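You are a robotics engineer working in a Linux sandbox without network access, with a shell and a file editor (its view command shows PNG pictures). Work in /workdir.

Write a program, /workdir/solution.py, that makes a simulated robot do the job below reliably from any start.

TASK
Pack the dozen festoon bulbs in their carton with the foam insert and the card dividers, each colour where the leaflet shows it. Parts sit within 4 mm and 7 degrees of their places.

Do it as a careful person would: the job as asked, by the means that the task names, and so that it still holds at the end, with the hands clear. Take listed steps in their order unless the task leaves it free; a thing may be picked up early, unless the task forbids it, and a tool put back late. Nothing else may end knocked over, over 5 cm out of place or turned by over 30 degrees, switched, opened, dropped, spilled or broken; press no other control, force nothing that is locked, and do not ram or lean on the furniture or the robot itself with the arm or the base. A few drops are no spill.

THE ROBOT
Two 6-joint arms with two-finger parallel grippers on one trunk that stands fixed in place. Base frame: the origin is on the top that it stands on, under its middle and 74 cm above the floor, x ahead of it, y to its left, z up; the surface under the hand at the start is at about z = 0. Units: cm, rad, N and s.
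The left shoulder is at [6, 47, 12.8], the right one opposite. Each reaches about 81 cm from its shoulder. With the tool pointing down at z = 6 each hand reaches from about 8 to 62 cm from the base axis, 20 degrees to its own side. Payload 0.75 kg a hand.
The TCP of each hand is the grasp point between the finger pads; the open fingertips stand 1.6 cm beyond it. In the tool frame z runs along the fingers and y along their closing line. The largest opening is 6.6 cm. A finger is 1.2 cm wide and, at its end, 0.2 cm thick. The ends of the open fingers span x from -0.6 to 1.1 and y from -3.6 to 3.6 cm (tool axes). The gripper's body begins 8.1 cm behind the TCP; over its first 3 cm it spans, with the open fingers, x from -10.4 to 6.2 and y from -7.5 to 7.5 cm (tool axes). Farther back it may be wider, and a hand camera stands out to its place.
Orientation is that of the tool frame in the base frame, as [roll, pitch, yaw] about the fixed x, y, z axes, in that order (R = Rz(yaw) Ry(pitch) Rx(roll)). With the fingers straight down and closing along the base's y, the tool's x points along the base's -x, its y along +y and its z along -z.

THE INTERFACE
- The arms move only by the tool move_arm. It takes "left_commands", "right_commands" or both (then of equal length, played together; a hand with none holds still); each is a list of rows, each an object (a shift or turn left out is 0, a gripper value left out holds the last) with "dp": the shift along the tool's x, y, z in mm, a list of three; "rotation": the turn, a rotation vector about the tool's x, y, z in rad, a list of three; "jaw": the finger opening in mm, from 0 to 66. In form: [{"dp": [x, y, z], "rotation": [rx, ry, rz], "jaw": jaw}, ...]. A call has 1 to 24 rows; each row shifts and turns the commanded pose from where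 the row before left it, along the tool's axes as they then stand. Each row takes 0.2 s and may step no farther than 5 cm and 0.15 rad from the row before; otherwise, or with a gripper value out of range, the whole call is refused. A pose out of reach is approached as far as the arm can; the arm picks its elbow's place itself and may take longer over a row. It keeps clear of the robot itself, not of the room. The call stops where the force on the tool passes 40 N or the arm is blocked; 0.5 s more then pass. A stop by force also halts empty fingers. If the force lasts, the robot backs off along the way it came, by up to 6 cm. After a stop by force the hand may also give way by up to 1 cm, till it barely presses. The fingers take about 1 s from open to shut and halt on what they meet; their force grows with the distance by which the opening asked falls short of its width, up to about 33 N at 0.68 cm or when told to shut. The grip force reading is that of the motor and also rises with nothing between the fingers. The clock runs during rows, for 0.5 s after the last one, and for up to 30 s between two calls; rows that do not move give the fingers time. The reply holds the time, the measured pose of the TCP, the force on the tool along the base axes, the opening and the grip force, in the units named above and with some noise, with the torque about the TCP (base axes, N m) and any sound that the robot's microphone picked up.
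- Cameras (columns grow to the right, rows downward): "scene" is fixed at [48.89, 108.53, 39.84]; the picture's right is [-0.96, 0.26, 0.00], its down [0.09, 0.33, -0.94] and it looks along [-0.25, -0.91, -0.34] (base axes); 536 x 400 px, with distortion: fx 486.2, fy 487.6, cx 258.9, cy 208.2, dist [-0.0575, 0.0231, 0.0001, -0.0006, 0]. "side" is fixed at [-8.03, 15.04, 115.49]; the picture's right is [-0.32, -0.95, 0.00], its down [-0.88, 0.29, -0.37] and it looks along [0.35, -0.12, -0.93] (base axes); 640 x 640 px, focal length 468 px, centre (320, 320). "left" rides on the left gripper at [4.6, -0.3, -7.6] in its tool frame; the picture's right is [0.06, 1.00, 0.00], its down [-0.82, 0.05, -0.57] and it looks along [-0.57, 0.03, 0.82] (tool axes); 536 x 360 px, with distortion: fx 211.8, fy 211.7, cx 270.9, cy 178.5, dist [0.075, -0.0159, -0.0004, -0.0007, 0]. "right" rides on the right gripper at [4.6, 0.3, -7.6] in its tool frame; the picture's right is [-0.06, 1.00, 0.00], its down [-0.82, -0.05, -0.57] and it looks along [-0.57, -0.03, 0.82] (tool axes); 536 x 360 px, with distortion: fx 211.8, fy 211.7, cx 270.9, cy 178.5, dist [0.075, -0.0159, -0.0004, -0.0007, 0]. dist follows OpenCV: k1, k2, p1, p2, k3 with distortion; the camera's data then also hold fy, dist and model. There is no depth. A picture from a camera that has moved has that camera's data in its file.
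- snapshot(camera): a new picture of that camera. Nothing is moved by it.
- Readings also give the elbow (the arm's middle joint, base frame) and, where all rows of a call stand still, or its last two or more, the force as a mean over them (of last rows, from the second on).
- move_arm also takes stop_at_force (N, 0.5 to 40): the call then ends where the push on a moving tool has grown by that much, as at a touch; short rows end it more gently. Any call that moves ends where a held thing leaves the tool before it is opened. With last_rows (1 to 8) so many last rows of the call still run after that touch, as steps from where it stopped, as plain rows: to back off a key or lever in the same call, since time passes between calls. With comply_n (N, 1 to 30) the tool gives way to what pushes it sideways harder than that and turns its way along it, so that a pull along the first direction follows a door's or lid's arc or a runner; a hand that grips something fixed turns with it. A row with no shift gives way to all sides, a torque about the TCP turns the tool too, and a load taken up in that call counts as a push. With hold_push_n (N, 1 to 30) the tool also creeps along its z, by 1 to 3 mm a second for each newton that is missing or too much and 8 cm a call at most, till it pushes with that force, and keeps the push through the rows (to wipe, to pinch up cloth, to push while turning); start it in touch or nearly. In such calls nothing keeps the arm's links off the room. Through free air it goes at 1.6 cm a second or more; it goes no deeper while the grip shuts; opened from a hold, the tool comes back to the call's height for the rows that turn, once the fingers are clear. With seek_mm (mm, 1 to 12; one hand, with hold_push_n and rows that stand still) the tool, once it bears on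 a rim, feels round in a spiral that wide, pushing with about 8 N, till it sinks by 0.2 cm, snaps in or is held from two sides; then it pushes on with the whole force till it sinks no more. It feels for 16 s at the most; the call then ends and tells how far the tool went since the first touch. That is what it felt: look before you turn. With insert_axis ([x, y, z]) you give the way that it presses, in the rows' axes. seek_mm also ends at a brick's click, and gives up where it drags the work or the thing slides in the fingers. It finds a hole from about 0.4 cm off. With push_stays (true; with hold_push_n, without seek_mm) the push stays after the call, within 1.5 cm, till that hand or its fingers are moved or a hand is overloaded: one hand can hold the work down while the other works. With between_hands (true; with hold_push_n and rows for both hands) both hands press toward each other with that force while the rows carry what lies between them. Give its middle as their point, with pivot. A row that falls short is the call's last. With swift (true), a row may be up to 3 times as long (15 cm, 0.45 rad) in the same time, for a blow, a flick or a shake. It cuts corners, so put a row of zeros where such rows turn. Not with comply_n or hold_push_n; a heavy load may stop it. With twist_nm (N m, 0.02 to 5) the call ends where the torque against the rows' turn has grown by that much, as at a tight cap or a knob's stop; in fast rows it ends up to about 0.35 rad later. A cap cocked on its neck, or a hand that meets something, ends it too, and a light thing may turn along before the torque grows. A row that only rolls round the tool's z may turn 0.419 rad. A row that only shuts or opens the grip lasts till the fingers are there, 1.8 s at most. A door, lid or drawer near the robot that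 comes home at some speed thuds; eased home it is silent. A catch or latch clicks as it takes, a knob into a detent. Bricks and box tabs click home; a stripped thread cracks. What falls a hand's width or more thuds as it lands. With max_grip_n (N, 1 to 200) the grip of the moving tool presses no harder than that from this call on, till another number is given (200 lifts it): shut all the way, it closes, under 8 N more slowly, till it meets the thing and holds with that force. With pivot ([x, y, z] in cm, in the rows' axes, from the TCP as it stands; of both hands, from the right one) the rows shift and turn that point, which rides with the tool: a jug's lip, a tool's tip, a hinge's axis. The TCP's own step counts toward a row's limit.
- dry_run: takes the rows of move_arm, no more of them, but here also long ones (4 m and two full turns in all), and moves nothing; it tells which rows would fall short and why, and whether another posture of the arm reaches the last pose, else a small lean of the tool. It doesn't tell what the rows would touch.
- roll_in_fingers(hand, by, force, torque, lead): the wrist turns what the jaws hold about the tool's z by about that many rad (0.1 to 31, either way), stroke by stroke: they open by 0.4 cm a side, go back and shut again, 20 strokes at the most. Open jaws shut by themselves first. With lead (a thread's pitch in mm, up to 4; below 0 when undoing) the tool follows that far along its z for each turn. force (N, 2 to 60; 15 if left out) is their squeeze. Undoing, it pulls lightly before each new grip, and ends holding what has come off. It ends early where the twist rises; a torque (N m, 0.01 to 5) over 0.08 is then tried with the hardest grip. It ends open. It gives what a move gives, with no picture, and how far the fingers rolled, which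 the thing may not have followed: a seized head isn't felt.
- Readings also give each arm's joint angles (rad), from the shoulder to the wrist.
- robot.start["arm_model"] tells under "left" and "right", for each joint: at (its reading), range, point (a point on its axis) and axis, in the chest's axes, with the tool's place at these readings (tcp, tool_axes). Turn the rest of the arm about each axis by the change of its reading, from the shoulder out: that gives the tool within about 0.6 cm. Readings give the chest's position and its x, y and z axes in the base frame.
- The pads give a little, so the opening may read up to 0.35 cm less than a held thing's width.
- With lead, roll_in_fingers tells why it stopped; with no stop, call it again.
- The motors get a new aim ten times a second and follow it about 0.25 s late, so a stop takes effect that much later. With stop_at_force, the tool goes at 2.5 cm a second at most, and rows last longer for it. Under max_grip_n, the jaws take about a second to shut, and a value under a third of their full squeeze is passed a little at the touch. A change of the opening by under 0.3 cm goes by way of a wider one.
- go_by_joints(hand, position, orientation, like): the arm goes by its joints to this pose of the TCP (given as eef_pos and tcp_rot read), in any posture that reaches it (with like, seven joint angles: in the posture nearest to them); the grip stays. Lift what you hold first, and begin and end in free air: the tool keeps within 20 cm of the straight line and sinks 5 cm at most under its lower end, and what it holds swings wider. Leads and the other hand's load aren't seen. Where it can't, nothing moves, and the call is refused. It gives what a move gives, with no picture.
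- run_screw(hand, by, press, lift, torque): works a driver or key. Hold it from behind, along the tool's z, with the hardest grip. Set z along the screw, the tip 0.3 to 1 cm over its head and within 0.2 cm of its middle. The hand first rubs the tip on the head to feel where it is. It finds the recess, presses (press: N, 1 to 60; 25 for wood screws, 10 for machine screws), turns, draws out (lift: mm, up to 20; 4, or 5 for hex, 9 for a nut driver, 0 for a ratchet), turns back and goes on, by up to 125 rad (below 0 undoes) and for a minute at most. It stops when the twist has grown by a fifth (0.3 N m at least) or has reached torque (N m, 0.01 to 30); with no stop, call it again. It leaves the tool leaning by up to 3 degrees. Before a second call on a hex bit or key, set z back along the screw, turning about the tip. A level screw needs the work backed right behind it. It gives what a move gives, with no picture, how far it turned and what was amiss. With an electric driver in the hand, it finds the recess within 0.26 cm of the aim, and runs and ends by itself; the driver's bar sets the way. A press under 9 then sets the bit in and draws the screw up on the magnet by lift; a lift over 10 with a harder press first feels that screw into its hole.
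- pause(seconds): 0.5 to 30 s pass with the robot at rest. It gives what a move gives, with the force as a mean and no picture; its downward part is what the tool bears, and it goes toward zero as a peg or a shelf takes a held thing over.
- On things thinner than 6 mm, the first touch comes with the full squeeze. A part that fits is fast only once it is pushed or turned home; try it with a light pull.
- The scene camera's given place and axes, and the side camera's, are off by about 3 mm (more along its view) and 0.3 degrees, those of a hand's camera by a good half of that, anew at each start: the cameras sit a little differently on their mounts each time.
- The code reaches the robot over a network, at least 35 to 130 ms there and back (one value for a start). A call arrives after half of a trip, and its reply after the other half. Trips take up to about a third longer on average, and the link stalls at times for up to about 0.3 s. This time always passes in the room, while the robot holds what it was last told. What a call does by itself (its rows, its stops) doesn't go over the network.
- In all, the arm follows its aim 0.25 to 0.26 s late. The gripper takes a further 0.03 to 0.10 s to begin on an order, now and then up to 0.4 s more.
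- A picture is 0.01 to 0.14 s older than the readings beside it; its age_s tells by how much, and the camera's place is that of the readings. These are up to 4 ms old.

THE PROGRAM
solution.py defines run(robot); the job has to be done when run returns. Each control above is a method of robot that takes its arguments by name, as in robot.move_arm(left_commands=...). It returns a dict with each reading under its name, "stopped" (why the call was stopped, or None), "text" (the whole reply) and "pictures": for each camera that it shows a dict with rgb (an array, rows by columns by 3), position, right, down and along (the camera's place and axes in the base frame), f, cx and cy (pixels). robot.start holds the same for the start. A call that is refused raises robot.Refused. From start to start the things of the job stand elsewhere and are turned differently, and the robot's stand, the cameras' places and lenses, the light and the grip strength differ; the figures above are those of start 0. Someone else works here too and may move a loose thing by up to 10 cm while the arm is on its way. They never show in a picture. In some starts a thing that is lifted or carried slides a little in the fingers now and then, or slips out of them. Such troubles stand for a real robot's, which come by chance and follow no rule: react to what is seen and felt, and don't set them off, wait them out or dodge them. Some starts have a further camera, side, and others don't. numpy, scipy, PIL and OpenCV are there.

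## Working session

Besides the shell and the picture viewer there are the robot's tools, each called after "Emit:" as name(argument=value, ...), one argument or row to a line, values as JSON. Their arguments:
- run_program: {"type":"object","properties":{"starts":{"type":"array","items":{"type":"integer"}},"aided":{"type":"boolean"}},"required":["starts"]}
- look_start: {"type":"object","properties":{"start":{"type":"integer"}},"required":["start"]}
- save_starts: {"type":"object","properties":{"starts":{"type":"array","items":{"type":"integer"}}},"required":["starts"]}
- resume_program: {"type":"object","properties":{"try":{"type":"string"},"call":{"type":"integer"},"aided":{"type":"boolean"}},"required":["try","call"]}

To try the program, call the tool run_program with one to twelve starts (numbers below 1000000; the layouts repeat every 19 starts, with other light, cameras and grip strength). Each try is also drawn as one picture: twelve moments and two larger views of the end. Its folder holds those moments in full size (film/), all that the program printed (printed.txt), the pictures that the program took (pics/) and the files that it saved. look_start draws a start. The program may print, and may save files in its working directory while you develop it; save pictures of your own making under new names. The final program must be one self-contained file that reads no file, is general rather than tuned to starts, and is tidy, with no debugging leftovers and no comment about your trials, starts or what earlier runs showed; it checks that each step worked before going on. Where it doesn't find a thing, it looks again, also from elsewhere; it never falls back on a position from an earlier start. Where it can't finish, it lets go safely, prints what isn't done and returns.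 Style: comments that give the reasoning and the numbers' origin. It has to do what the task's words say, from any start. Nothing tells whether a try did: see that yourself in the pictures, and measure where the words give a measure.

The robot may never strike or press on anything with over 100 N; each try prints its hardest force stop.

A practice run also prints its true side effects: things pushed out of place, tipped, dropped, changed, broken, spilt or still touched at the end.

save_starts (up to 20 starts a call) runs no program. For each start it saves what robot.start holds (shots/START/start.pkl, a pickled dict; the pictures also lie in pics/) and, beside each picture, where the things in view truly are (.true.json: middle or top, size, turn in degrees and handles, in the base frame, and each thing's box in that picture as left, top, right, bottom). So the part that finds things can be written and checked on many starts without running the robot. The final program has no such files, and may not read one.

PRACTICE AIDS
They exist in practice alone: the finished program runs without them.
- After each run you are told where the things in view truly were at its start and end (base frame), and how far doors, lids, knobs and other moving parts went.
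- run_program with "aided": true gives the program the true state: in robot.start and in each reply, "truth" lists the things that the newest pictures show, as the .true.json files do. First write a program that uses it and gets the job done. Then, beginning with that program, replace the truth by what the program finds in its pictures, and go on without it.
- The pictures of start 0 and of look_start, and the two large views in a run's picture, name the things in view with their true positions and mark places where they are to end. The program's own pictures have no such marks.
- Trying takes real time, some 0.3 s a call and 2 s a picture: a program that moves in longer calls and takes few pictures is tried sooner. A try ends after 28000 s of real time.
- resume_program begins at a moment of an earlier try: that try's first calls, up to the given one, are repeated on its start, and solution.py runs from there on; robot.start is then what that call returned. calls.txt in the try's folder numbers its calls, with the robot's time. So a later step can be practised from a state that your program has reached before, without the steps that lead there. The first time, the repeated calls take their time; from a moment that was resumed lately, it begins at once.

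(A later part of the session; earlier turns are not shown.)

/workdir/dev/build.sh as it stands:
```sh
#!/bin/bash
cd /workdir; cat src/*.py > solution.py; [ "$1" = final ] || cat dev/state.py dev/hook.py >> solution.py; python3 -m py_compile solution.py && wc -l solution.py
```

```bash
cd /workdir; cat src/70_job.py
```

```text
# ---------------------------------------------------------------------------
# The job, in the leaflet's order
# ---------------------------------------------------------------------------

FOAM_TOP = FLOOR + FOAM[2]
DIVIDER_TOP = FOAM_TOP + SHORT[2]
AJAR, CARD_DEPTH = 1.6, 2.0  # the opening that fits between racked dividers, and how deep one is gripped
# Ways to hold a bulb: how far from the globe's centre, its thickness there, the opening that goes round
# it, and how far (as a sine) the neck may point towards a pad. The last two are for one that lies awkwardly.
Hold = namedtuple("Hold", "along thickness opening slant")
SNUG, BY_CAP, WIDE = Hold(0, 2 * GLOBE, 5.5, 0.55), Hold(4, 2.6, 3.5, 0.2), Hold(0, 2 * GLOBE, OPEN, 0.8)
LOOSE = 4.75  # the opening that just lets go of a globe
BERTH = 11  # the controller keeps the open hand 4 cm off the arm's base, whose radius is 7


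def card_grip(top, lean):
    return grip_at(top, tool_axes(0, lean), CARD_DEPTH)


# The grips for passing a short divider on. So leant apart, the hands' camera housings keep 4 cm between them.
END_FOR_END = frame(axes=rot(Z * np.pi))
GIVING, TAKING = card_grip(SHORT * Z - 7.8 * X, 1.0), END_FOR_END @ card_grip(SHORT * Z, 0.55)


def globe_grip(centre, heading, lean, roll):
    """A shallow grip: the pads spread towards their roots, so a globe that slides goes deeper."""
    return grip_at(centre, tool_axes(heading, lean) @ rot(X * roll), 0.7)


def leeway(arm, pose, hold):
    """How far a grip may be moved away from the arm's base. Where both fingers are equally far
    from it, their edges can pinch the globe well beside its middle."""
    even = hold is SNUG and abs(unit(arm.outward(pose[:3, 3])) @ pose[:3, 1]) < 0.08
    return 2.8 if even else (hold.opening - hold.thickness) / 2 - 0.25


class Job(Hands):
    def __init__(self, robot):
        super().__init__(robot)
        self.tried = []  # the tool's poses at which bulbs were to be gripped
        self.packed = {}  # the cell of each bulb that was seen to be home

    def overview(self, heading):
        """Pictures of the carton and the rack from all cameras, with the hands turned inwards by about the heading."""
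        for arm in self.arms:
            side = np.sign(arm.shoulder[1])
            options = itertools.product(-side * np.array([heading, heading + 0.3]), (0.55, 0.4, 0.7, 0.25), (38, 33))
            self.look_at(arm, apply(self.bench.pose(), 9 * side * Y), options)
        return [self.picture(name) for name in self.fixed + ["left", "right"]]

    def find_bench(self):
        """Find the carton with its rack, tray and leaflet, and calibrate both arms on them."""
        views = [self.picture(name, self.robot.start) for name in self.fixed + ["left", "right"]]
        self.spot_bench(views)
        fresh = self.belief.mean.copy(), self.belief.cov.copy()

        def trial(order):
            for view in order:
                if view.camera.parent:
                    self.spot_hand(view)
                self.fit([view], self.landmarks())
            return min(self.fit([view], self.landmarks()).get(self.carton, 0) for view in order if view.camera.parent)

        for heading in (0.9, 0.5, 1.3):
            views = self.overview(heading)
            self.spot_bench(views)
            if self.best_of(functools.partial(trial, order) for order in (views, views[::-1])) > 0.55:
                self.spot_leaflet(views)
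                return True
            self.belief.mean, self.belief.cov = (array.copy() for array in fresh)
        raise Trouble("the carton was not found")

    def find_chart(self):
        """Read the colours off the leaflet until two views agree, since a bulb may stand before it."""
        arm, readings = self.right, []
        options = [(heading, lean, way) for way in (27, 33) for lean in (0.3, 0.1, 0.5) for heading in (0.7, 0.2, 1.1)]
        for pose in self.viewpoints(arm, apply(self.leaflet.pose(), CHART), options):
            self.travel(arm, pose)
            view = self.picture(arm.name)
            self.fit([view], self.landmarks())
            self.spot_bulbs(view)
            chart = self.read_chart(view)
            if chart in readings:
                return chart
            if chart:
                readings.append(chart)
            else:
                self.spot_leaflet([view] + [self.picture(name) for name in self.fixed + ["left"]])
        raise Trouble("the leaflet could not be read")

    def choose(self, arm, part, grips, goals, opening):
        """The first of the grips (in the part's frame), and a goal for it, that the arm can make."""
        gap = self.clearance(arm, (part, arm.other))
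        for room, grip, goal in itertools.product((0.5, 0.05), grips, goals):
            poses = [raised(pose, height) @ grip for pose in (part.pose(), goal) for height in (0, CARRY - pose[2, 3])]
            if self.workable(arm, gap, poses, opening) > room:
                return grip, goal, poses
        return None

    # The foam

    def find_foam(self):
        arm, bench = self.left, self.bench.pose()
        views = [self.picture(name) for name in self.fixed]
        for search in (None, [5, 48, 0], [-5, 60, 0], [20, 40, 0]):
            self.spot_foam(views)
            target = self.foam.pose()[:3, 3] if search is None else apply(bench, search)
            options = itertools.product((0, -0.6, 0.6), (0.1, 0.3, -0.2, 0.5), [30 if search is None else 38])
            self.look_at(arm, target, options)
            view = self.picture(arm.name)
            for evidence in (views, [view]):
                self.spot_foam(evidence)
                if self.fit([view], self.landmarks()).get(self.foam, 0) > 0.75:
                    return
            views = [self.picture(name) for name in self.fixed]
        self.forget(self.foam)
        raise Trouble("the foam insert was not found")

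    def pack_foam(self):
        arm, foam = self.left, self.foam
        if not arm.held:
            if foam not in self.things:
                self.find_foam()
            grips = [grip_at([a * PITCH, b * PITCH, FOAM[2]], tool_axes(heading), 1.1)
                     for b in (0, -1, 1) for a in (0, -1, 1) for heading in (-np.pi / 2, np.pi / 2)]
            goals = [self.carton.pose() @ frame(FLOOR * Z, rot(Z * turn)) for turn in (-np.pi / 2, np.pi / 2)]
            plan = self.choose(arm, foam, grips, goals, 4.8)
            if not plan:
                raise Trouble("the foam insert is out of reach")
            self.site.put(self.carton, plan[1], FIXED)
            self.watch(arm, 1.3, plan[2])
            self.take(arm, foam, plan[0], 5.5, 1.1, flat(0.1, 0.01))
        # It has only 0.19 cm of play to each wall. So it goes in tilted: one corner enters well
        # inside, then moves out to its two walls, which leaves nearly twice the play for the rest.
        a, b, _ = np.sign(apply(inv(self.site.pose()), arm.shoulder))
        corner, tilt, rim = np.array([a, b, 0, 0, 0, 0]), np.array([0, 0, 0, -0.07 * b, 0.052 * a, 0]), RIM - FLOOR
        self.travel(arm, self.aim(arm, rim + 2.2, tilt - 0.3 * corner))
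        self.track(arm)
        self.hold(arm, rim + 0.65, 0.2, tilt - 0.3 * corner)
        self.track(arm)
        self.hold(arm, rim + 0.55, 0.12, tilt + 0.08 * corner)
        through = self.sink(arm, self.aim(arm, rim - 0.7, tilt + 0.1 * corner)) and self.sink(arm, self.aim(arm, rim - 2))
        self.track(arm)
        if not through or self.proud(foam) > rim - 0.8:
            raise Trouble("the foam insert caught on the carton's rim")
        if self.sink(arm, self.aim(arm, 0.6)):
            self.track(arm)
            self.hold(arm, 0.5, 0.1)
            self.sink(arm, self.aim(arm, 0))
        self.let_go(arm, 4.8)
        self.check_seat(foam, [flat(0.12, 0.008), [0.15, 0.15, 0.8, 0.06, 0.06, 0.01]], 0.4)
        return True

    # The dividers

    def slot(self, index):
        """Where a divider belongs: two long ones in the foam's grooves, three short ones across them."""
        middle = self.carton.pose() @ frame((inv(self.carton.pose()) @ self.foam.pose())[:3, 3] * X)
        if index < 2:
            return middle @ frame([(0.5 - index) * PITCH, 0, FOAM_TOP - GROOVE_DEPTH], rot(-Z * np.pi / 2))
        return middle @ frame([0, (index - 3) * PITCH, FOAM_TOP])

    def find_card(self, index):
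        """Look for a divider that has left the fingers, in and round its slots in the rack and the carton."""
        card, views = self.cards[index], self.overview(0.9)[-2:]
        self.things.append(card)
        for pose in (self.rack.pose() @ frame([0, RACK_Y[index], RACK_FLOOR]), self.slot(index)):
            card.put(self.bench, pose, FIXED)
            if self.refit(views, card, [[0.2, 0.05, 0.05, 0.03, 0.005, 0.005], [0.8, 0.5, 0.8, 0.3, 0.08, 0.05]]) > 0.55:
                return
        self.forget(card)
        raise Trouble(f"the {card.name} was not found")

    def take_card(self, index):
        """Take a divider with a hand that also reaches its slot. Failing that, the left hand takes
        it by one end, to hold it out over the carton for the right one."""
        card, long = self.cards[index], index < 2
        if card not in self.things:
            self.find_card(index)
        # The fingers go between the slots, where there is room for them in the carton.
        tops = [[-a * PITCH, 0, LONG[2]] for a in (0.5, 1.5)] if long else [SHORT * Z]
        grips = [card_grip(top, lean) for top in tops for lean in (0.3, 0.45, 0.55)]
        ways = [(arm, grips, self.carton, self.slot(index)) for arm in self.arms]
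        if not long:
            held_out = self.carton.pose() @ frame([-3, 2, CARRY + 1], rot(-Z * np.pi / 2))
            ways.append((self.left, [GIVING], self.bench, held_out))
        for arm, grips, ground, goal in ways:
            plan = self.choose(arm, card, grips, [goal], AJAR)
            if plan:
                self.site.put(ground, goal, FIXED)
                self.watch(arm, 0.8 if long or ground is self.bench else 1.3, plan[2])
                self.take(arm, card, plan[0], AJAR, CARD_DEPTH, [0.05, 0.03, 0, 0.01, 0, 0])
                return
        raise Trouble(f"the {card.name} is out of reach")

    def hand_over(self, index):
        card, arm = self.cards[index], self.right
        if card is self.left.held:
            self.travel(self.left, self.aim(self.left, 0))
            self.track(self.left)
            self.take(arm, card, TAKING, AJAR + 0.6, CARD_DEPTH, [0.05, 0.03, 0.03, 0, 0.01, 0.01])
        self.site.put(self.carton, self.slot(index) @ END_FOR_END, FIXED)
        arm.gripped_at = self.aim(arm, 0)  # if it has to be left somewhere, then there and not in the air
        self.watch(arm, 1.3, [arm.pose(), arm.gripped_at])

    def pack_card(self, index):
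        card = self.cards[index]
        if card.parent not in self.arms:
            self.take_card(index)
        if self.site.parent is self.bench:
            self.hand_over(index)
        arm = card.parent
        seat = (inv(self.carton.pose()) @ self.site.pose())[2, 3]
        mouth = (FOAM_TOP if index < 2 else DIVIDER_TOP) - seat
        # Askew by 0.25 rad, its ends pass the rim with 0.45 cm or more to spare, instead of 0.19.
        askew = max(([0, 0, 0, 0, 0, turn] for turn in (-0.25, 0.25)), key=lambda twist: arm.solve(self.aim(arm, 0, twist))[2])
        self.travel(arm, self.aim(arm, CARRY - seat, askew))
        self.track(arm)
        self.hold(arm, RIM + 0.6 - seat, 0.2, askew)
        if not self.sink(arm, self.aim(arm, max(mouth + 0.65, RIM - 2 - seat), askew)):
            raise Trouble(f"the {card.name} caught on the carton's rim")
        self.hold(arm, mouth + 0.65, 0.2)
        self.track(arm)
        self.hold(arm, mouth + 0.35, 0.1)
        self.sink(arm, self.aim(arm, 0))
        self.track(arm)
        if self.proud(card) > 0.6 * mouth:
            raise Trouble(f"the {card.name} did not enter its slot")
        self.let_go(arm, AJAR)
        for part in [self.foam] + self.cards[:index]:  # they may have been pushed about within their play
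            self.belief.doubt(part.slot, [0.04, 0.04, 0, 0, 0, 0.002])
        self.check_seat(card, [[0.12, 0.08, 0.02, 0.02, 0.001, 0.006], [0.2, 0.2, 0.8, 0.05, 0.06, 0.01]], 0.45)
        return True

    # The bulbs

    def survey(self, wanted):
        """Look round with the right hand until loose bulbs of all these colours are known."""
        arm, bench = self.right, self.bench.pose()

        def missing():
            return Counter(wanted) - Counter(bulb.shape.colour for bulb in self.loose_bulbs())

        def covered(camera):
            return self.sees(view, unseen, 2, camera) & (norm(unseen - camera[:3, 3], axis=1) < 37)

        if not missing():
            return
        self.travel(self.left, self.left.pose(None, self.left.home))
        unseen = apply(bench, np.mgrid[-36:WALL_AHEAD:3, WALL_RIGHT + 3:28:3, 4:5].reshape(3, -1).T)
        unseen = np.r_[unseen, unseen]  # each place gets two chances
        gap = self.clearance(arm)
        poses = [bench @ frame([x, y, 22], tool_axes(heading, lean)) for x, y, heading, lean in itertools.product(
            range(-24, 25, 8), range(-44, 9, 13), (-0.8, 0, 1.57), (0, 0.35))]
        poses = [pose for pose in poses if self.workable(arm, gap, [pose], OPEN) > 3]
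        for _ in range(16):
            view = self.picture(arm.name)
            self.fit([view], self.landmarks())
            self.spot_bulbs(view)
            if not missing():
                return
            seen = np.flatnonzero(covered(view.camera.pose()))
            unseen = np.delete(unseen, seen[np.unique(unseen[seen], axis=0, return_index=True)[1]], axis=0)
            self.travel(arm, poses.pop(np.argmax([covered(pose @ arm.mount).sum() for pose in poses])))

    def look_down_on(self, point):
        headings = self.right.bearing(point) + np.array([0, -0.3, 0.3])
        self.look_at(self.right, point, [(heading, lean, 21) for lean in (0.05, 0.2, 0.35, 0.5, -0.2) for heading in headings])

    def strain(self, arm, pose):
        """A small penalty for a twisted wrist, in cm of room."""
        return abs(arm.solve(pose)) @ [0, 0, 0, 0.15, 0, 0.05]

    def bulb_grips(self, arm, bulb, tilts, hold):
        """Poses that grip the bulb, for all headings and these leans and rolls, each with its merit."""
        gap, place = self.clearance(arm, (bulb, arm.other)), bulb.pose() @ frame(-hold.along * Z)
        out = unit(arm.outward(place[:3, 3]))
        for heading, (lean, roll) in itertools.product(arm.bearing(place[:3, 3]) + np.arange(24) * np.pi / 12, tilts):
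            pose = globe_grip(place[:3, 3], heading, lean, roll)
            cap = -place[:3, 2] @ pose[:3, :3]
            # The pads stay off the neck, and the bulb's other end does not point up into the hand.
            if abs(cap[1]) > hold.slant or (cap[2] if hold.along else -cap[2]) > 0.3:
                continue
            lacking, tries = max(BERTH - arm.berth(pose), 0), sum(norm(pose - tried) < 0.7 for tried in self.tried)
< truncated lines 287-290 >
...) + abs(cap[0] - 0.35) + 2 * abs(cap[1]) + 2 * lacking + tries
                if room > 0.15:
                    yield min(room, 1.2) - flaws, bulb, pose

    def permitted(self, arm, bulb, pose, hold):
        """The pose, moved away from the arm's base as far as the controller demands, or None if the
        way there and back is not free."""
        gap, out = self.clearance(arm, (bulb, arm.other)), unit(arm.outward(pose[:3, 3]))
        shifts = np.arange(0, leeway(arm, pose, hold) + 0.1, 0.1)
        spare = 0.1 if shifts[-1] > 1 else 0.4  # a pinch cannot afford more

        def accepted(shift):
            stops = stops_round(arm, frame((shift - spare) * out) @ pose)
            return min(map(arm.berth, stops)) > BERTH + 4 or arm.accepts(stops)

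        for shift in shifts[0 if accepted(0) else bisect.bisect(shifts, False, 1, key=accepted):][:1]:
            stops = stops_round(arm, frame(shift * out) @ pose)
            # Nor may a wall or a divider stand between a finger and the bulb.
            closing = (gap(arm.solve(stops[2]), opening) for opening in np.arange(hold.thickness, hold.opening, 0.3))
            if self.workable(arm, gap, stops, hold.opening, 0.75) > 0.15 and min(closing) > 0:
                return stops[2]
        return None

    def in_cell(self, cell):
        place = apply(self.foam.pose(), cell)
        return [bulb for bulb in self.loose_bulbs() if norm((bulb.pose()[:3, 3] - place)[:2]) < PITCH / 2]

    def turned_for_cell(self, arm, grip, cell, margin=1.0):
        """The bulb's pose in its cell, or None, and how far above that the fingers have to let go.
        They fit beside it only along a diagonal, and only until the cap is about 1 cm in its hole.
        The hole's play lets it tip by 0.05 rad, which takes a finger 0.3 cm away from a high wall."""
        gap, options = self.clearance(arm, (*self.in_cell(cell), self.foam, arm.other)), [(np.inf, None, np.inf)]
        for diagonal, tip in itertools.product(np.arange(1, 8, 2) * np.pi / 4, (0, -0.05, 0.05)):
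            axes = rot(Z * diagonal) @ rot(Y * tip) @ rot(-Z * np.arctan2(grip[1, 1], grip[0, 1]))
            goal = self.foam.pose() @ frame(cell, axes) @ frame(STEM * Z)
            for height in (3.3, 2.2, 2.0, 1.9, 1.8, 1.7, 1.6):
                if self.workable(arm, gap, [raised(goal, height) @ grip], LOOSE, margin) < 0.5 * margin - 0.4:
                    break
                if height < FOAM[2]:
                    options.append((height + 3 * abs(tip) + self.strain(arm, goal @ grip), goal, height))
        return min(options, key=lambda option: option[0])[1:]

    def turned_for_table(self, arm, bulb, grip, tilt):
        """A pose, standing or lying, in which the bulb can be left where the right hand reaches it well, or None."""
        gap, bench = self.clearance(arm, (bulb, arm.other)), self.bench.pose()
        spots = apply(bench, np.mgrid[-24:WALL_AHEAD - 8:3, WALL_RIGHT + 10:10:3, 1:2].reshape(3, -1).T)
        free = np.min([thing.shape.distance(apply(inv(thing.pose()), spots))
                       for thing in self.things if thing not in (self.bench, bulb)], axis=0) - (4.5 if tilt == 0 else 6.5)
        to_wall = apply(inv(bench), spots)[:, 1] - WALL_RIGHT
        merit = np.minimum(free, 4.5) + 0.2 * np.minimum(to_wall, 25) - 0.2 * abs(norm(self.right.outward(spots), axis=1) - 38)
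        axes = bulb.pose()[:3, :3]
        axes = rot(unit(np.cross(Z, axes[:, 2])) * (tilt - angle_between(Z, axes[:, 2]))) @ axes
        for spot in spots[free > 0][np.argsort(-merit[free > 0])][:90:2]:
            goals = [frame(np.r_[spot[:2], GLOBE if tilt else STEM], rot(Z * turn) @ axes) for turn in np.arange(12) * np.pi / 6]
            # A lying bulb is easiest to stand up if its cap points away from the shoulder.
            for goal in sorted(goals, key=lambda goal: self.strain(arm, goal @ grip) + goal[:3, 2] @ unit(self.right.outward(spot))):
                if (self.workable(arm, gap, [raised(goal, height) @ grip for height in (2, CARRY)], OPEN) > 1.9
                        and arm.allows(arm.solve(goal @ grip)) and arm.berth(goal @ grip) > BERTH + 3):
                    return goal
        return None

    def take_bulb(self, bulbs, cell=None):
        """Take the handiest of these bulbs. One that lies, or that cannot be gripped as the cell needs
        it, is bound for a free place on the table first: standing if that can be done, else lying."""
        plain = list(itertools.product((0.2, 0.35, 0.5, 0.65), [0]))
        rolled = list(itertools.product((-0.2, 0.05, 0.2, 0.35, 0.5, 0.65, 0.8), (0, -0.1, 0.1, -0.2, 0.2)))
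        any_way = list(itertools.product(0.15 * np.arange(-6, 7), 0.15 * np.arange(-3, 4)))
        standing = [bulb for bulb in bulbs if bulb.pose()[2, 2] > 0.97]

        def plans(arm, bulbs, tilts, hold=SNUG):
            grips = sorted((grip for bulb in bulbs for grip in self.bulb_grips(arm, bulb, tilts, hold)), key=lambda grip: -grip[0])
            poses = ((bulb, self.permitted(arm, bulb, pose, hold)) for _, bulb, pose in grips[:60])
            return ((bulb, inv(bulb.pose()) @ pose) for bulb, pose in poses if pose is not None)

        def options():
            arm = self.right
            for tilts, drop, margin in ((plain, 1.75, 1), (rolled, 1.95, 1), (rolled, 2.25, 0.8)) if cell else ():
                tilts = [tilt for tilt in tilts if self.turned_for_cell(arm, globe_grip(0 * Z, 0, *tilt), cell, margin)[1] < drop]
                for bulb, grip in plans(arm, standing, tilts):
                    yield arm, bulb, SNUG, grip, self.foam, self.turned_for_cell(arm, grip, cell, margin)[0]
            for (tilt, hold), arm in itertools.product([(0, SNUG), (LYING, SNUG), (LYING, BY_CAP), (LYING, WIDE)], self.arms[::-1]):
                for bulb, grip in itertools.islice(plans(arm, set(bulbs) - set(standing) if tilt else bulbs, any_way, hold), 12):
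                    yield arm, bulb, hold, grip, self.bench, self.turned_for_table(arm, bulb, grip, tilt)

        for arm, bulb, hold, grip, ground, goal in options():
            if goal is not None:
                bulb.shape.thickness = hold.thickness
                self.site.put(ground, goal, FIXED)
                self.tried.append(bulb.pose() @ grip)
                self.watch(arm, 1.0, [raised(pose, height) @ grip for pose in (bulb.pose(), goal) for height in (0, 10)])
                self.take(arm, bulb, grip, hold.opening, 3.0, [0.3] * 3 + ([0] * 3 if bulb in standing else [0.02, 0.02, 0.1]))
                return arm
        # From afar it may have been seen a few centimetres off, so the search starts anew from close by.
        self.look_down_on(bulbs[0].pose()[:3, 3])
        for bulb in bulbs:
            self.forget(bulb)
        raise Trouble(f"the {bulbs[0].name} is out of reach")

    def set_down(self, arm):
        bulb, tilts = arm.held, (0, LYING) if self.site.pose()[2, 2] > 0.9 else (LYING,)
        goals = (self.turned_for_table(arm, bulb, inv(bulb.pose()) @ arm.pose(), tilt) for tilt in tilts)
        goal = next((goal for goal in goals if goal is not None), None)
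        if goal is None:
            self.put_back(arm)
            return
        self.site.put(self.bench, goal, FIXED)
        self.travel(arm, self.aim(arm, CARRY))
        self.hold(arm, 1.5, 0.3)
        if self.track(arm) < 0.15:  # else it has turned between the pads, and needs a new plan
            self.hold(arm, 0.6, 0.2)
            self.sink(arm, self.aim(arm, -0.1))
            self.let_go(arm, bulb.shape.thickness + 1)

    def check_bulb(self, bulb, cell):
        """Whether it is home. If not, it counts as loose, wherever it is seen."""
        self.site.put(self.foam, self.foam.pose() @ frame(cell + STEM * Z), FIXED)
        try:
            self.check_seat(bulb, [[0.2, 0.2, 0.1, 0, 0, 0], [0.5, 0.5, 1.5, 0, 0, 0]], 0.7)
        except Trouble as trouble:
            print(f"Looking again: {trouble}.")
            self.forget(bulb)
            self.spot_bulbs(self.picture(self.right.name))
            return False
        bulb.put(self.carton, bulb.pose(), FIXED)
        self.packed[bulb] = cell
        return True

    def pack_bulb(self, colours, cell):
        """Put a bulb of the first of the colours that are still wanted into this cell."""
        arm = next((arm for arm in self.arms if arm.held), None)
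        if not arm:
            self.survey(colours)
            for bulb in self.in_cell(cell):  # it slipped in, or was not seen to be home
                self.look_down_on(bulb.pose()[:3, 3])
                if bulb.shape.colour == colours[0] and self.check_bulb(bulb, cell):
                    return True
            strays = [bulb for bulb in self.loose_bulbs() if self.in_carton(bulb.pose()[:3, 3])]
            bulbs = strays[:1] or [bulb for bulb in self.loose_bulbs() if bulb.shape.colour == colours[0]]
            if not bulbs:
                raise Trouble(f"no {COLOURS[colours[0]]} bulb was found")
            arm = self.take_bulb(bulbs, cell if bulbs[0].shape.colour == colours[0] else None)
        bulb = arm.held
        plans = (self.turned_for_cell(arm, inv(bulb.pose()) @ arm.pose(), cell, margin) for margin in (1, 0.6))
        goal, height = next((plan for plan in plans if plan[0] is not None), (None, None))
        if goal is None or self.site.parent is self.bench:
            self.set_down(arm)
            return False
        self.site.put(self.foam, goal, FIXED)
        self.travel(arm, arm.leant(self.aim(arm, CARRY - FLOOR)))
        # If it has turned between the pads, the plan is made anew.
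        if self.track(arm) > 0.06:
            return False
        self.hold(arm, FOAM[2] + 0.7, 0.25)
        if self.track(arm) > 0.15:
            return False
        self.hold(arm, FOAM[2] + 0.3, 0.08)
        self.sink(arm, self.aim(arm, height))
        self.track(arm, turns=False)  # the cap is out of sight now
        if self.proud(bulb) > max(FOAM[2] - 0.2, height + 0.3):
            raise Trouble(f"the {bulb.name} did not enter its hole")
        self.let_go(arm, LOOSE)  # it slides down the rest of the hole
        return self.check_bulb(bulb, cell)

    # The last look

    def globe_offsets(self):
        """How far each packed globe that is seen from above is from its hole's axis: x + iy in the carton's axes."""
        def place(bulb):
            return (inv(self.carton.pose()) @ bulb.pose())[:2, 3] @ [1, 1j]

        def hole(bulb):
            return PITCH * (np.round(place(bulb) / PITCH - 0.5j) + 0.5j)

        arm, seen = self.right, set()
        for bulb in self.packed:
            bulb.put(self.carton, self.carton.pose() @ frame([hole(bulb).real, hole(bulb).imag, FLOOR + STEM]), flat(0.4, 0))
        self.travel(self.left, self.left.pose(None, self.left.home))
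        for x, y in itertools.product((-3.5, 3), (-6.5, 6)):  # each view shows at least the four cells round its aim
            self.look_down_on(apply(self.carton.pose(), [x, y, STEM]))
            view = self.picture(arm.name)
            self.refit([view], self.carton, [flat(0.1, 0.005)])
            seen |= {bulb for bulb in self.packed if self.fit([view], [bulb]).get(bulb, 0) >= FOUND}
        if len(seen) <= len(self.packed) / 2:
            raise Trouble("the packed bulbs are not to be seen")
        # What they have in common is the foam's shift and turn, as far as its play allows.
        holes, offsets = np.array([(hole(bulb), place(bulb) - hole(bulb)) for bulb in seen]).T
        offsets -= np.median([offsets.real, offsets.imag], axis=1).clip(-0.15, 0.15) @ [1, 1j]
        return dict(zip(seen, offsets - 1j * holes * np.median((offsets / holes).imag).clip(-0.012, 0.012)))

    def straighten(self, bulb, offset):
        """Draw a leaning bulb upright, with the shut fingers on its top."""
        arm, top = self.right, bulb.pose()[:3, 3] + GLOBE * Z
        axes = arm.leant(frame(top + 7 * Z, tool_axes(arm.bearing(top), 0.2)))[:3, :3]
        touch = frame(top, axes) @ frame([-PAD_X - 0.5, 0, -TIP_Z])  # with the fingertips' lower edge
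        self.travel(arm, raised(touch, 4))
        self.fit([self.picture(arm.name)], self.landmarks(*self.packed))
        arm.jaws(0)
        arm.steer(raised(touch, 0.5), fingertips(0), 0.12)
        self.sink(arm, raised(touch, -0.3))  # that presses with about 6 N
        # It rocks on its cap's tip, 7.8 cm below the top; the globe is 4.3 cm above the hole's middle.
        way = -7.8 / 4.3 * self.carton.pose()[:3, :2] @ [offset.real, offset.imag]
        arm.slide(frame(way) @ raised(touch, -0.3), 0.3, free=False)
        self.rise(arm)

    def inspect(self):
        """Whether all packed bulbs stand upright in their cells. If not, one of them is put right."""
        offsets = self.globe_offsets()
        worst = max(self.packed, key=lambda bulb: abs(offsets.get(bulb, np.inf)))
        # A bulb can come to rest against its hole's edge, leaning by 8 to 11 degrees. Its globe is
        # then 0.5 cm or more off, an upright one's at most 0.25.
        if worst not in offsets:  # someone may have moved it
            self.forget(worst)
            self.persist(self.pack_bulb, [worst.shape.colour], self.packed.pop(worst))
        elif abs(offsets[worst]) > 0.37:
            self.straighten(worst, offsets[worst])
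        else:
            return True
        return False

    def steps(self, chart):
        """What there is to pack, each with the method that does it and its details."""
        yield "the foam insert", self.pack_foam
        for index, card in enumerate(self.cards):
            yield f"a {card.name}", self.pack_card, index
        for index, (row, column) in enumerate(itertools.product((1, 0, -1), (1.5, 0.5, -0.5, -1.5))):
            side = np.sign((inv(self.bench.pose()) @ self.foam.pose())[1, 0])  # the foam may lie either way round
            yield f"a {COLOURS[chart[index]]} bulb", self.pack_bulb, chart[index:], [side * column * PITCH, -side * row * PITCH, 0]

    def park(self):
        for arm in self.arms:
            self.travel(arm, arm.pose(None, arm.home))
        return True


def run(robot):
    job, undone = Job(robot), []
    chart = job.persist(job.find_bench, tries=2) and job.persist(job.find_chart, tries=3)
    for what, *step in job.steps(chart) if chart else ():
        # A missing bulb does not hold up the others, but nothing goes in on top of a missing foam or divider.
        if undone and "bulb" not in undone[0] or not job.persist(*step):
            undone.append(what)
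    if not chart:
        print("Nothing is packed.")
    elif undone:
        print(f"Not packed: {', '.join(undone)}.")
    elif job.persist(job.inspect) and len(job.packed) == len(chart):
        print("The carton is packed.")
    else:
        print("Not all bulbs are seen to stand upright in their cells.")
    if not job.persist(job.park, tries=3):
        print("The hands could not be taken clear.")
```

```bash
cd /workdir; dev/build.sh final; cd dev; (time OMP_NUM_THREADS=1 timeout 550 python3 sim.py 5 13 15) 2>&1 | tail -30
```

```text
2064 solution.py
5 stand right [15. -3.  6.]
5 done 433 2531 27 43 s
13 stand right [12. -9.  6.]
13 done 430 2572 42 48 s
15 stand right [ 15. -11.   6.]
15 stand right [ 15. -11.   6.]
15 done 461 2706 25 75 s

real	3m4.239s
user	3m3.727s
sys	0m0.433s
```

```bash
cd /workdir; cat src/00_head.py src/40_arm.py
```

```text
"""Pack twelve festoon bulbs: foam insert, long dividers, short dividers, then the bulbs."""

import bisect
import contextlib
import functools
import itertools
from collections import Counter, namedtuple

import cv2
import numpy as np
from scipy.sparse.csgraph import dijkstra
from scipy.spatial.distance import cdist
from scipy.spatial.transform import Rotation



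# ---------------------------------------------------------------------------
# What is believed about where everything is
# ---------------------------------------------------------------------------


class Trouble(Exception):
    """A step did not work."""


class OutOfReach(Trouble):
    """The arm did not go all the way."""


class Belief:
    """One Gaussian over the errors of all things, cameras and arms, so that every picture
    also calibrates the arm that took it."""

    def __init__(self):
        self.mean, self.cov = np.zeros(0), np.zeros((0, 0))

    def add(self, sigmas):
        slot = slice(len(self.mean), len(self.mean) + len(sigmas))
        self.mean, self.cov = np.pad(self.mean, (0, len(sigmas))), np.pad(self.cov, (0, len(sigmas)))
        self.forget(slot, sigmas)
        return slot

    def forget(self, slot, sigmas, keep=0.0):
        """Let these errors fade towards new ones of the given size."""
        self.mean[slot] *= keep
        self.cov[slot] *= keep
        self.cov[:, slot] *= keep
        self.cov[slot, slot] += np.diag(np.square(sigmas)) * (1 - keep ** 2)

    def doubt(self, slot, sigmas):
        self.cov[slot, slot] += np.diag(np.square(sigmas))

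    def learn(self, miss_at, sigma):
        """Take in that miss_at(state) is zero, give or take sigma."""
        miss = miss_at(self.mean)
        slopes = np.array([miss_at(self.mean + step) - miss for step in 1e-5 * np.eye(len(self.mean))]).T / 1e-5
        gain = self.cov @ slopes.T @ inv(slopes @ self.cov @ slopes.T + np.eye(len(miss)) * sigma ** 2)
        self.mean, self.cov = self.mean - gain @ miss, self.cov - gain @ slopes @ self.cov


class Thing:
    """Something whose pose hangs on that of a parent (a thing, an arm, or None for the room)."""

    def __init__(self, belief, name, shape=None, parent=None, base=np.eye(4), sigmas=(0,) * 6):
        self.belief, self.name, self.shape, self.parent, self.base = belief, name, shape, parent, base
        self.slot, self.known = belief.add(sigmas), (None, None)
        self.met = 0  # how many of its edge points the last fit met

    def on_parent(self, state=None):
        errors = (self.belief.mean if state is None else state)[self.slot]
        if errors.tobytes() != self.known[0]:
            self.known = errors.tobytes(), small_move(errors)
        return self.base @ self.known[1]

    def pose(self, state=None):
        return self.on_parent(state) if self.parent is None else self.parent.pose(state) @ self.on_parent(state)

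    def put(self, parent, pose, sigmas):
        """From now on it is at this pose, as surely as sigmas say, and goes with the parent."""
        self.parent, self.base = parent, pose if parent is None else inv(parent.pose()) @ pose
        self.belief.forget(self.slot, sigmas)

    def hang_on(self, parent):
        """It stays where it is, but goes with this parent from now on."""
        self.parent, self.base = parent, inv(parent.pose()) @ self.parent.pose() @ self.base


# ---------------------------------------------------------------------------
# An arm
# ---------------------------------------------------------------------------


STILL = {"dp": [0, 0, 0]}


def tool_axes(heading, lean=0.0):
    """Fingers down and leant towards the heading, which is also where the hand's camera looks."""
    return rot(Z * heading) @ rot(Y * (np.pi - lean))


def rows_through(poses):
    steps = [six_of(inv(a) @ b) for a, b in zip(poses, poses[1:])]
    return [{"dp": (10 * step[:3]).tolist(), "rotation": step[3:].tolist()} for step in steps]


class Arm:
    # How far each joint stays behind its aim for gravity and for friction, from moves in both directions.
    SAG = np.array([0, -0.0065, -0.005, 0, 0, 0])
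    FRICTION = np.array([0.0015, 0.012, 0.007, 0.002, 0.003, 0.003])
    # How closely a joint that is moved comes to where it should.
    SCATTER = np.array([0.0012, 0.003, 0.003, 0.002, 0.0025, 0.003])
    # What the calibration leaves unexplained; it changes over about a radian of joint travel.
    REST = np.array([0.06, 0.06, 0.06, 0.0025, 0.0025, 0.0025])
    # Balls that fill the upper arm. Its wide end comes close to a wall, so that has 1.2 cm to spare.
    UPPER = np.array([[0, 0, 14, 2.8], [0, 0, 18, 2.8], [0, 0, 22, 2.8], [4, -3, 30, 4.7], [4, 3, 30, 4.7]])

    def __init__(self, robot, name, belief):
        self.robot, self.name, self.belief = robot, name, belief
        model = robot.start["arm_model"][name]
        points = np.array(model["point"]) + robot.start["chest position"]
        self.shoulder = points[1]
        self.upper, self.fore = norm(points[3] - points[1]), norm(points[5] - points[3])
        self.hand = norm(np.array(model["tcp"]) - model["point"][5])
        self.crook = np.arctan2(6, 30)  # the upper arm is 30 cm long, with the elbow 6 cm to its side
        self.limits = np.delete(model["range"], 2, axis=0)
        # Errors of the readings: the foot's pose, the joints' zeros, their sag under gravity, the rest.
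        self.slot = belief.add(np.r_[[1.0] * 3, [0.01] * 3, 0.015, 0.025, 0.025, [0.06] * 3, [0.008] * 4])
        self.rest = belief.add(self.REST)
        self.known = (None, None)
        self.held = self.gripped_at = self.other = None
        self.read(robot.start)
        self.friction = self.FRICTION
        self.aim = self.joints + self.lag(self.joints, np.zeros(6))  # the joints of the commanded pose
        self.home = self.inverse(frame(self.shoulder * [1, 0.85, 0] + [30, 0, 23], tool_axes(0)))
        self.mount = inv(self.forward(self.joints)[0]) @ View(robot.start["pictures"][name]).told
        self.camera = Thing(belief, name, None, self, self.mount, [0.13, 0.13, 0.22] + [0.003] * 3)
        self.fingers = Thing(belief, "fingers", FingerShape(self), self)
        # The fingertips lie only some millimetres from where they are read, however the joints err.
        for azimuth, reach in ((0, 30), (0.5, 45), (1, 30)):
            heading = -np.sign(self.shoulder[1]) * azimuth
            read = frame(self.shoulder + rot(Z * heading) @ X * reach, tool_axes(heading))
            joints = self.inverse(read)
            belief.learn(lambda state: self.pose(state, joints)[:3, 3] - read[:3, 3], 0.9)

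    # Kinematics. The six joints count in the same sense for both arms.

    def forward(self, joints):
        """The tool's pose as it is read, with the elbow, the wrist and the wrist's first two axes."""
        swing = rot(Z * joints[0])
        elbow = self.shoulder + swing @ rot(Y * (joints[1] + self.crook)) @ Z * self.upper
        fore = swing @ rot(Y * (joints[1] + joints[2])) @ rot(Z * joints[3])
        wrist = elbow + fore[:, 2] * self.fore
        axes = fore @ rot(Y * joints[4]) @ rot(Z * joints[5])
        return frame(wrist + axes[:, 2] * self.hand, axes), elbow, wrist, fore

    def inverse(self, read):
        """The joints for a pose as it is read; out of reach they are those of the stretched arm."""
        wrist = read[:3, 3] - read[:3, 2] * self.hand - self.shoulder
        span = np.clip(norm(wrist), 1, self.upper + self.fore - 1e-6)
        azimuth = np.arctan2(wrist[1], wrist[0])
        slope = angle_between(wrist, Z) - np.arccos((self.upper ** 2 + span ** 2 - self.fore ** 2) / (2 * self.upper * span))
        bend = np.arccos((span ** 2 - self.upper ** 2 - self.fore ** 2) / (2 * self.upper * self.fore))
        rest = (rot(Z * azimuth) @ rot(Y * (slope + bend))).T @ read[:3, :3]
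        return np.array([azimuth, slope - self.crook, bend + self.crook, np.arctan2(rest[1, 2], rest[0, 2]),
                         np.arccos(np.clip(rest[2, 2], -1, 1)), np.arctan2(rest[2, 1], -rest[2, 0])])

    def pose(self, state=None, joints=None):
        """Where the tool truly is."""
        state = self.belief.mean if state is None else state
        joints = self.joints if joints is None else joints
        errors, rest = state[self.slot], state[self.rest]
        key = errors.tobytes() + rest.tobytes() + joints.tobytes()
        if key != self.known[0]:
            read, elbow, wrist, fore = self.forward(joints)
            outward, pull = rot(Z * joints[0])[:, 0], np.array([-read[1, 2], read[0, 2], 0])
            load = [(wrist - self.shoulder) @ outward / 40, (wrist - elbow) @ outward / 30,
                    pull @ fore[:, 2], pull @ fore[:, 1]]
            bent = joints + errors[6:12]
            bent[1:5] += errors[12:] * load
            self.known = key, small_move(errors[:6]) @ self.forward(bent)[0] @ small_move(rest)
        return self.known[1]

    def solve(self, pose):
        """The joints that truly bring the tool to this pose."""
        joints = self.inverse(pose)
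        for _ in range(3):
            joints = self.inverse(pose @ inv(self.pose(None, joints)) @ self.forward(joints)[0])
        return joints

    def allows(self, joints, margin=1.0):
        """Inside the limits, and far enough from a straight elbow or wrist to be steered finely.
        Plans keep the whole margin, so that corrections can use part of it."""
        room = np.r_[joints - self.limits[:, 0], self.limits[:, 1] - joints, 1.7 - abs(joints[3])].min()
        return bool(min(room / 0.12, (joints[2] - self.crook) / 0.36, joints[4] / 0.3) > margin)

    def outward(self, point):
        """The way from the shoulder's upright axis to a point."""
        return (point - self.shoulder) * [1, 1, 0]

    def bearing(self, point):
        x, y, _ = self.outward(point)
        return np.arctan2(y, x)

    def berth(self, pose):
        """How far the hand, with the space between its fingers, stays from that axis."""
        balls = np.r_[hand_balls(OPEN), hand_balls(0)]
        return (norm(self.outward(apply(pose, balls[:, :3])), axis=1) - balls[:, 3]).min()

    def leant(self, pose):
        """The pose, leant about the TCP towards the shoulder as far as it takes to be in reach,
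        and moved out of a cone round the arm's own base."""
        out = self.outward(pose[:3, 3])
        place = pose[:3, 3] + unit(out) * max(min(7 + pose[2, 3] / 2, 16) - norm(out), 0)
        poses = (frame(place, rot(unit(np.cross(out, Z)) * lean) @ pose[:3, :3]) for lean in np.arange(0, 0.8, 0.03))
        return next((pose for pose in poses if self.allows(self.solve(pose), 0.8)), frame(place, pose[:3, :3]))

    def accepts(self, poses):
        """Whether the controller, which keeps the hand up to 4 cm off the robot, lets it go through these poses."""
        first = self.solve(poses[0])
        above = np.r_[first[0], self.home[1:5], first[5]]
        path = [*np.linspace(self.aim, above, 9), *np.linspace(above, first, 9)[1:], *map(self.solve, poses[1:])]
        rows = rows_through([self.forward(joints)[0] for joints in path])
        return "fall short" not in self.robot.dry_run(**{self.name + "_commands": rows})["text"]

    def balls(self, joints, opening=None):
        """Centres and radii of balls that fill the upper arm (the first five), forearm and hand."""
        _, elbow, wrist, _ = self.forward(joints)
        upper = apply(frame(self.shoulder, rot(Z * joints[0]) @ rot(Y * joints[1])), self.UPPER[:, :3])
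        hand = hand_balls(round(self.opening if opening is None else opening, 1))
        return np.c_[np.r_[upper, np.linspace(elbow, wrist, 8), apply(self.pose(None, joints), hand[:, :3])],
                     np.r_[self.UPPER[:, 3], [2.8] * 8, hand[:, 3]]]

    def load(self, joints):
        """The same for the part that it holds."""
        if not self.held:
            return np.zeros((0, 4))
        skin = self.held.shape.skin()
        return np.c_[apply(self.pose(None, joints) @ self.held.on_parent(), skin[:, :3]), skin[:, 3]]

    # Moving

    def read(self, reply):
        axes = Rotation.from_euler("xyz", reply[self.name + "_tcp_rot"]).as_matrix()
        self.joints = self.inverse(frame(reply[self.name + "_eef_pos"], axes))
        self.opening = reply[self.name + "_gripper_width"]
        self.force = np.array(reply[self.name + "_ft_force"])

    def send(self, rows, **options):
        for first in range(0, len(rows), 24):
            before = self.joints
            reply = self.robot.move_arm(**{self.name + "_commands": rows[first:first + 24]}, **options)
            self.read(reply)
            self.other.read(reply)
            self.belief.forget(self.rest, self.REST, np.exp(-norm(self.joints - before)))
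            if reply["stopped"]:
                self.aim = self.joints
                raise Trouble(f"the {self.name} arm was stopped: {reply['stopped']}")
            if "out of reach" in reply["text"]:  # the rest of the rows is dropped
                self.aim = self.joints + self.lag(self.joints, np.sign(self.joints - before))
                raise OutOfReach(f"the {self.name} arm came too close to the robot")

    def lag(self, joints, way):
        """How far the joints stay behind their aims as they turn one way (1) or the other (-1).
        A joint that is to stand (0) is aimed halfway, where friction holds it best."""
        stretch = max(norm((self.forward(joints)[2] - self.shoulder)[:2]) - 20, 0)
        lags = self.SAG + way * self.friction
        lags[1] += (0.00032 * way[1] - 0.00054) * stretch  # the shoulder's grow with its load
        return lags

    def follow(self, path, free=True):
        """Go through these joint positions, each aimed beyond by what friction holds back."""
        rows, before, way = [], self.joints, np.zeros(6)
        for joints in path:
            turning = abs(joints - before) > 0.4 * self.SCATTER
            way = np.where(turning, np.sign(joints - before), way)
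            before = np.where(turning, joints, before)
            aim = joints + self.lag(joints, way)
            step = six_of(inv(self.forward(self.aim)[0]) @ self.forward(aim)[0])
            count = int(max(norm(step[:3]) / 4.8, norm(step[3:]) / 0.145)) + 1  # a row's limits
            rows += rows_through([small_move(step * share) for share in np.linspace(0, 1, count + 1)])
            self.aim = aim
        self.send(rows + [STILL] * (len(rows) > 2))
        if norm((self.forward(path[-1])[0] - self.forward(self.joints)[0])[:3, 3]) > 3:  # twice what friction does
            raise Trouble(f"the {self.name} hand met something")
        # Rows only tell changes, so the commanded pose is not known exactly. In free air, where friction
        # alone reads under 25 N, a miss corrects it; at the shoulder and the elbow also the friction.
        if free and norm(self.force) < 25:
            correction = 0.42 * (path[-1] - self.joints)
            rubbing = correction * way * [0, 0.35, 0.12, 0, 0, 0]
            self.friction = np.clip(self.friction + rubbing, 0, 2 * self.FRICTION)
            self.aim = self.aim - correction + way * rubbing

    def paced(self, joints_at, pace):
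        """Samples of a way, joints_at(0 to 1), that start and end gently and step at most `pace` cm
        and 0.1 rad, which leaves room for the friction's share under a row's limit."""
        count = 1
        while True:
            share = np.arange(count + 1) / count
            path = [joints_at(t) for t in share - 0.1 * np.sin(2 * np.pi * share)]
            poses = [self.forward(joints)[0] for joints in path]
            steps = np.array([six_of(inv(a) @ b) for a, b in zip(poses, poses[1:])])
            over = max(norm(steps[:, :3], axis=1).max() / pace, norm(steps[:, 3:], axis=1).max() / 0.1)
            if over <= 1:
                return path[1:]
            count = int(count * over) + 1

    def swing(self, joints):
        """Go there by the joints."""
        start = self.joints
        self.follow(self.paced(lambda t: start + t * (joints - start), 2.5 if self.held else 3.3))

    def slide(self, pose, pace=1.5, free=True):
        """Go there in a straight line."""
        start = self.pose()
        change = six_of(inv(start) @ pose)
        if not self.allows(self.solve(pose), 0.3):
            raise OutOfReach(f"the {self.name} arm does not reach far enough")
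        self.follow(self.paced(lambda t: self.solve(start @ small_move(t * change)), pace), free)

    def miss(self, pose, points):
        """How far these points of the tool's frame are from where they would be at the pose."""
        return apply(pose, points) - apply(self.pose(), points)

    def nudge(self, pose, points):
        """Make up a small miss of these points with those joints that do more good than harm."""
        def misses(joints):
            now = self.pose(None, joints)
            shifts = (apply(pose, points) - apply(now, points)) * [1, 1, 0.4] / np.sqrt(len(points))
            return np.r_[shifts.ravel(), 4 * six_of(inv(now) @ pose)[3:]]

        miss = misses(self.joints)
        slopes = np.array([miss - misses(self.joints + step) for step in 1e-4 * np.eye(6)]).T / 1e-4
        plans = []
        for used in list(itertools.product((0, 1), repeat=6))[1:]:
            change = np.linalg.lstsq(slopes * used, miss, rcond=None)[0]
            plans.append((norm(miss - slopes @ change) ** 2 + norm(slopes * used * self.SCATTER) ** 2, change))
        self.follow([self.joints + min(plans, key=lambda plan: plan[0])[1]])

    def steer(self, pose, points, tolerance, tries=6):
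        """Go there, and correct until the points are within the tolerance (2.5 times that in height)."""
        for _ in range(tries):
            miss = self.miss(pose, points)
            if norm(miss * [1, 1, 0.4], axis=1).max() < tolerance:
                break
            if norm(miss, axis=1).max() > 1.2 or norm(six_of(inv(pose) @ self.pose())[3:]) > 0.05:
                self.slide(pose)
            else:
                self.nudge(pose, points)

    def grips(self, part):
        # The pads give: a card reads 0.2, the foam 3.4 and a globe 4.3.
        return 0.8 * part.shape.thickness - 0.16 < self.opening < part.shape.thickness + 0.6

    def jaws(self, opening, force=200):
        self.send([{"jaw": 10 * opening}, STILL, STILL], max_grip_n=force)
        if opening and abs(self.opening - opening) > 0.1:  # the gripper is sometimes late
            self.send([STILL] * 3)
```

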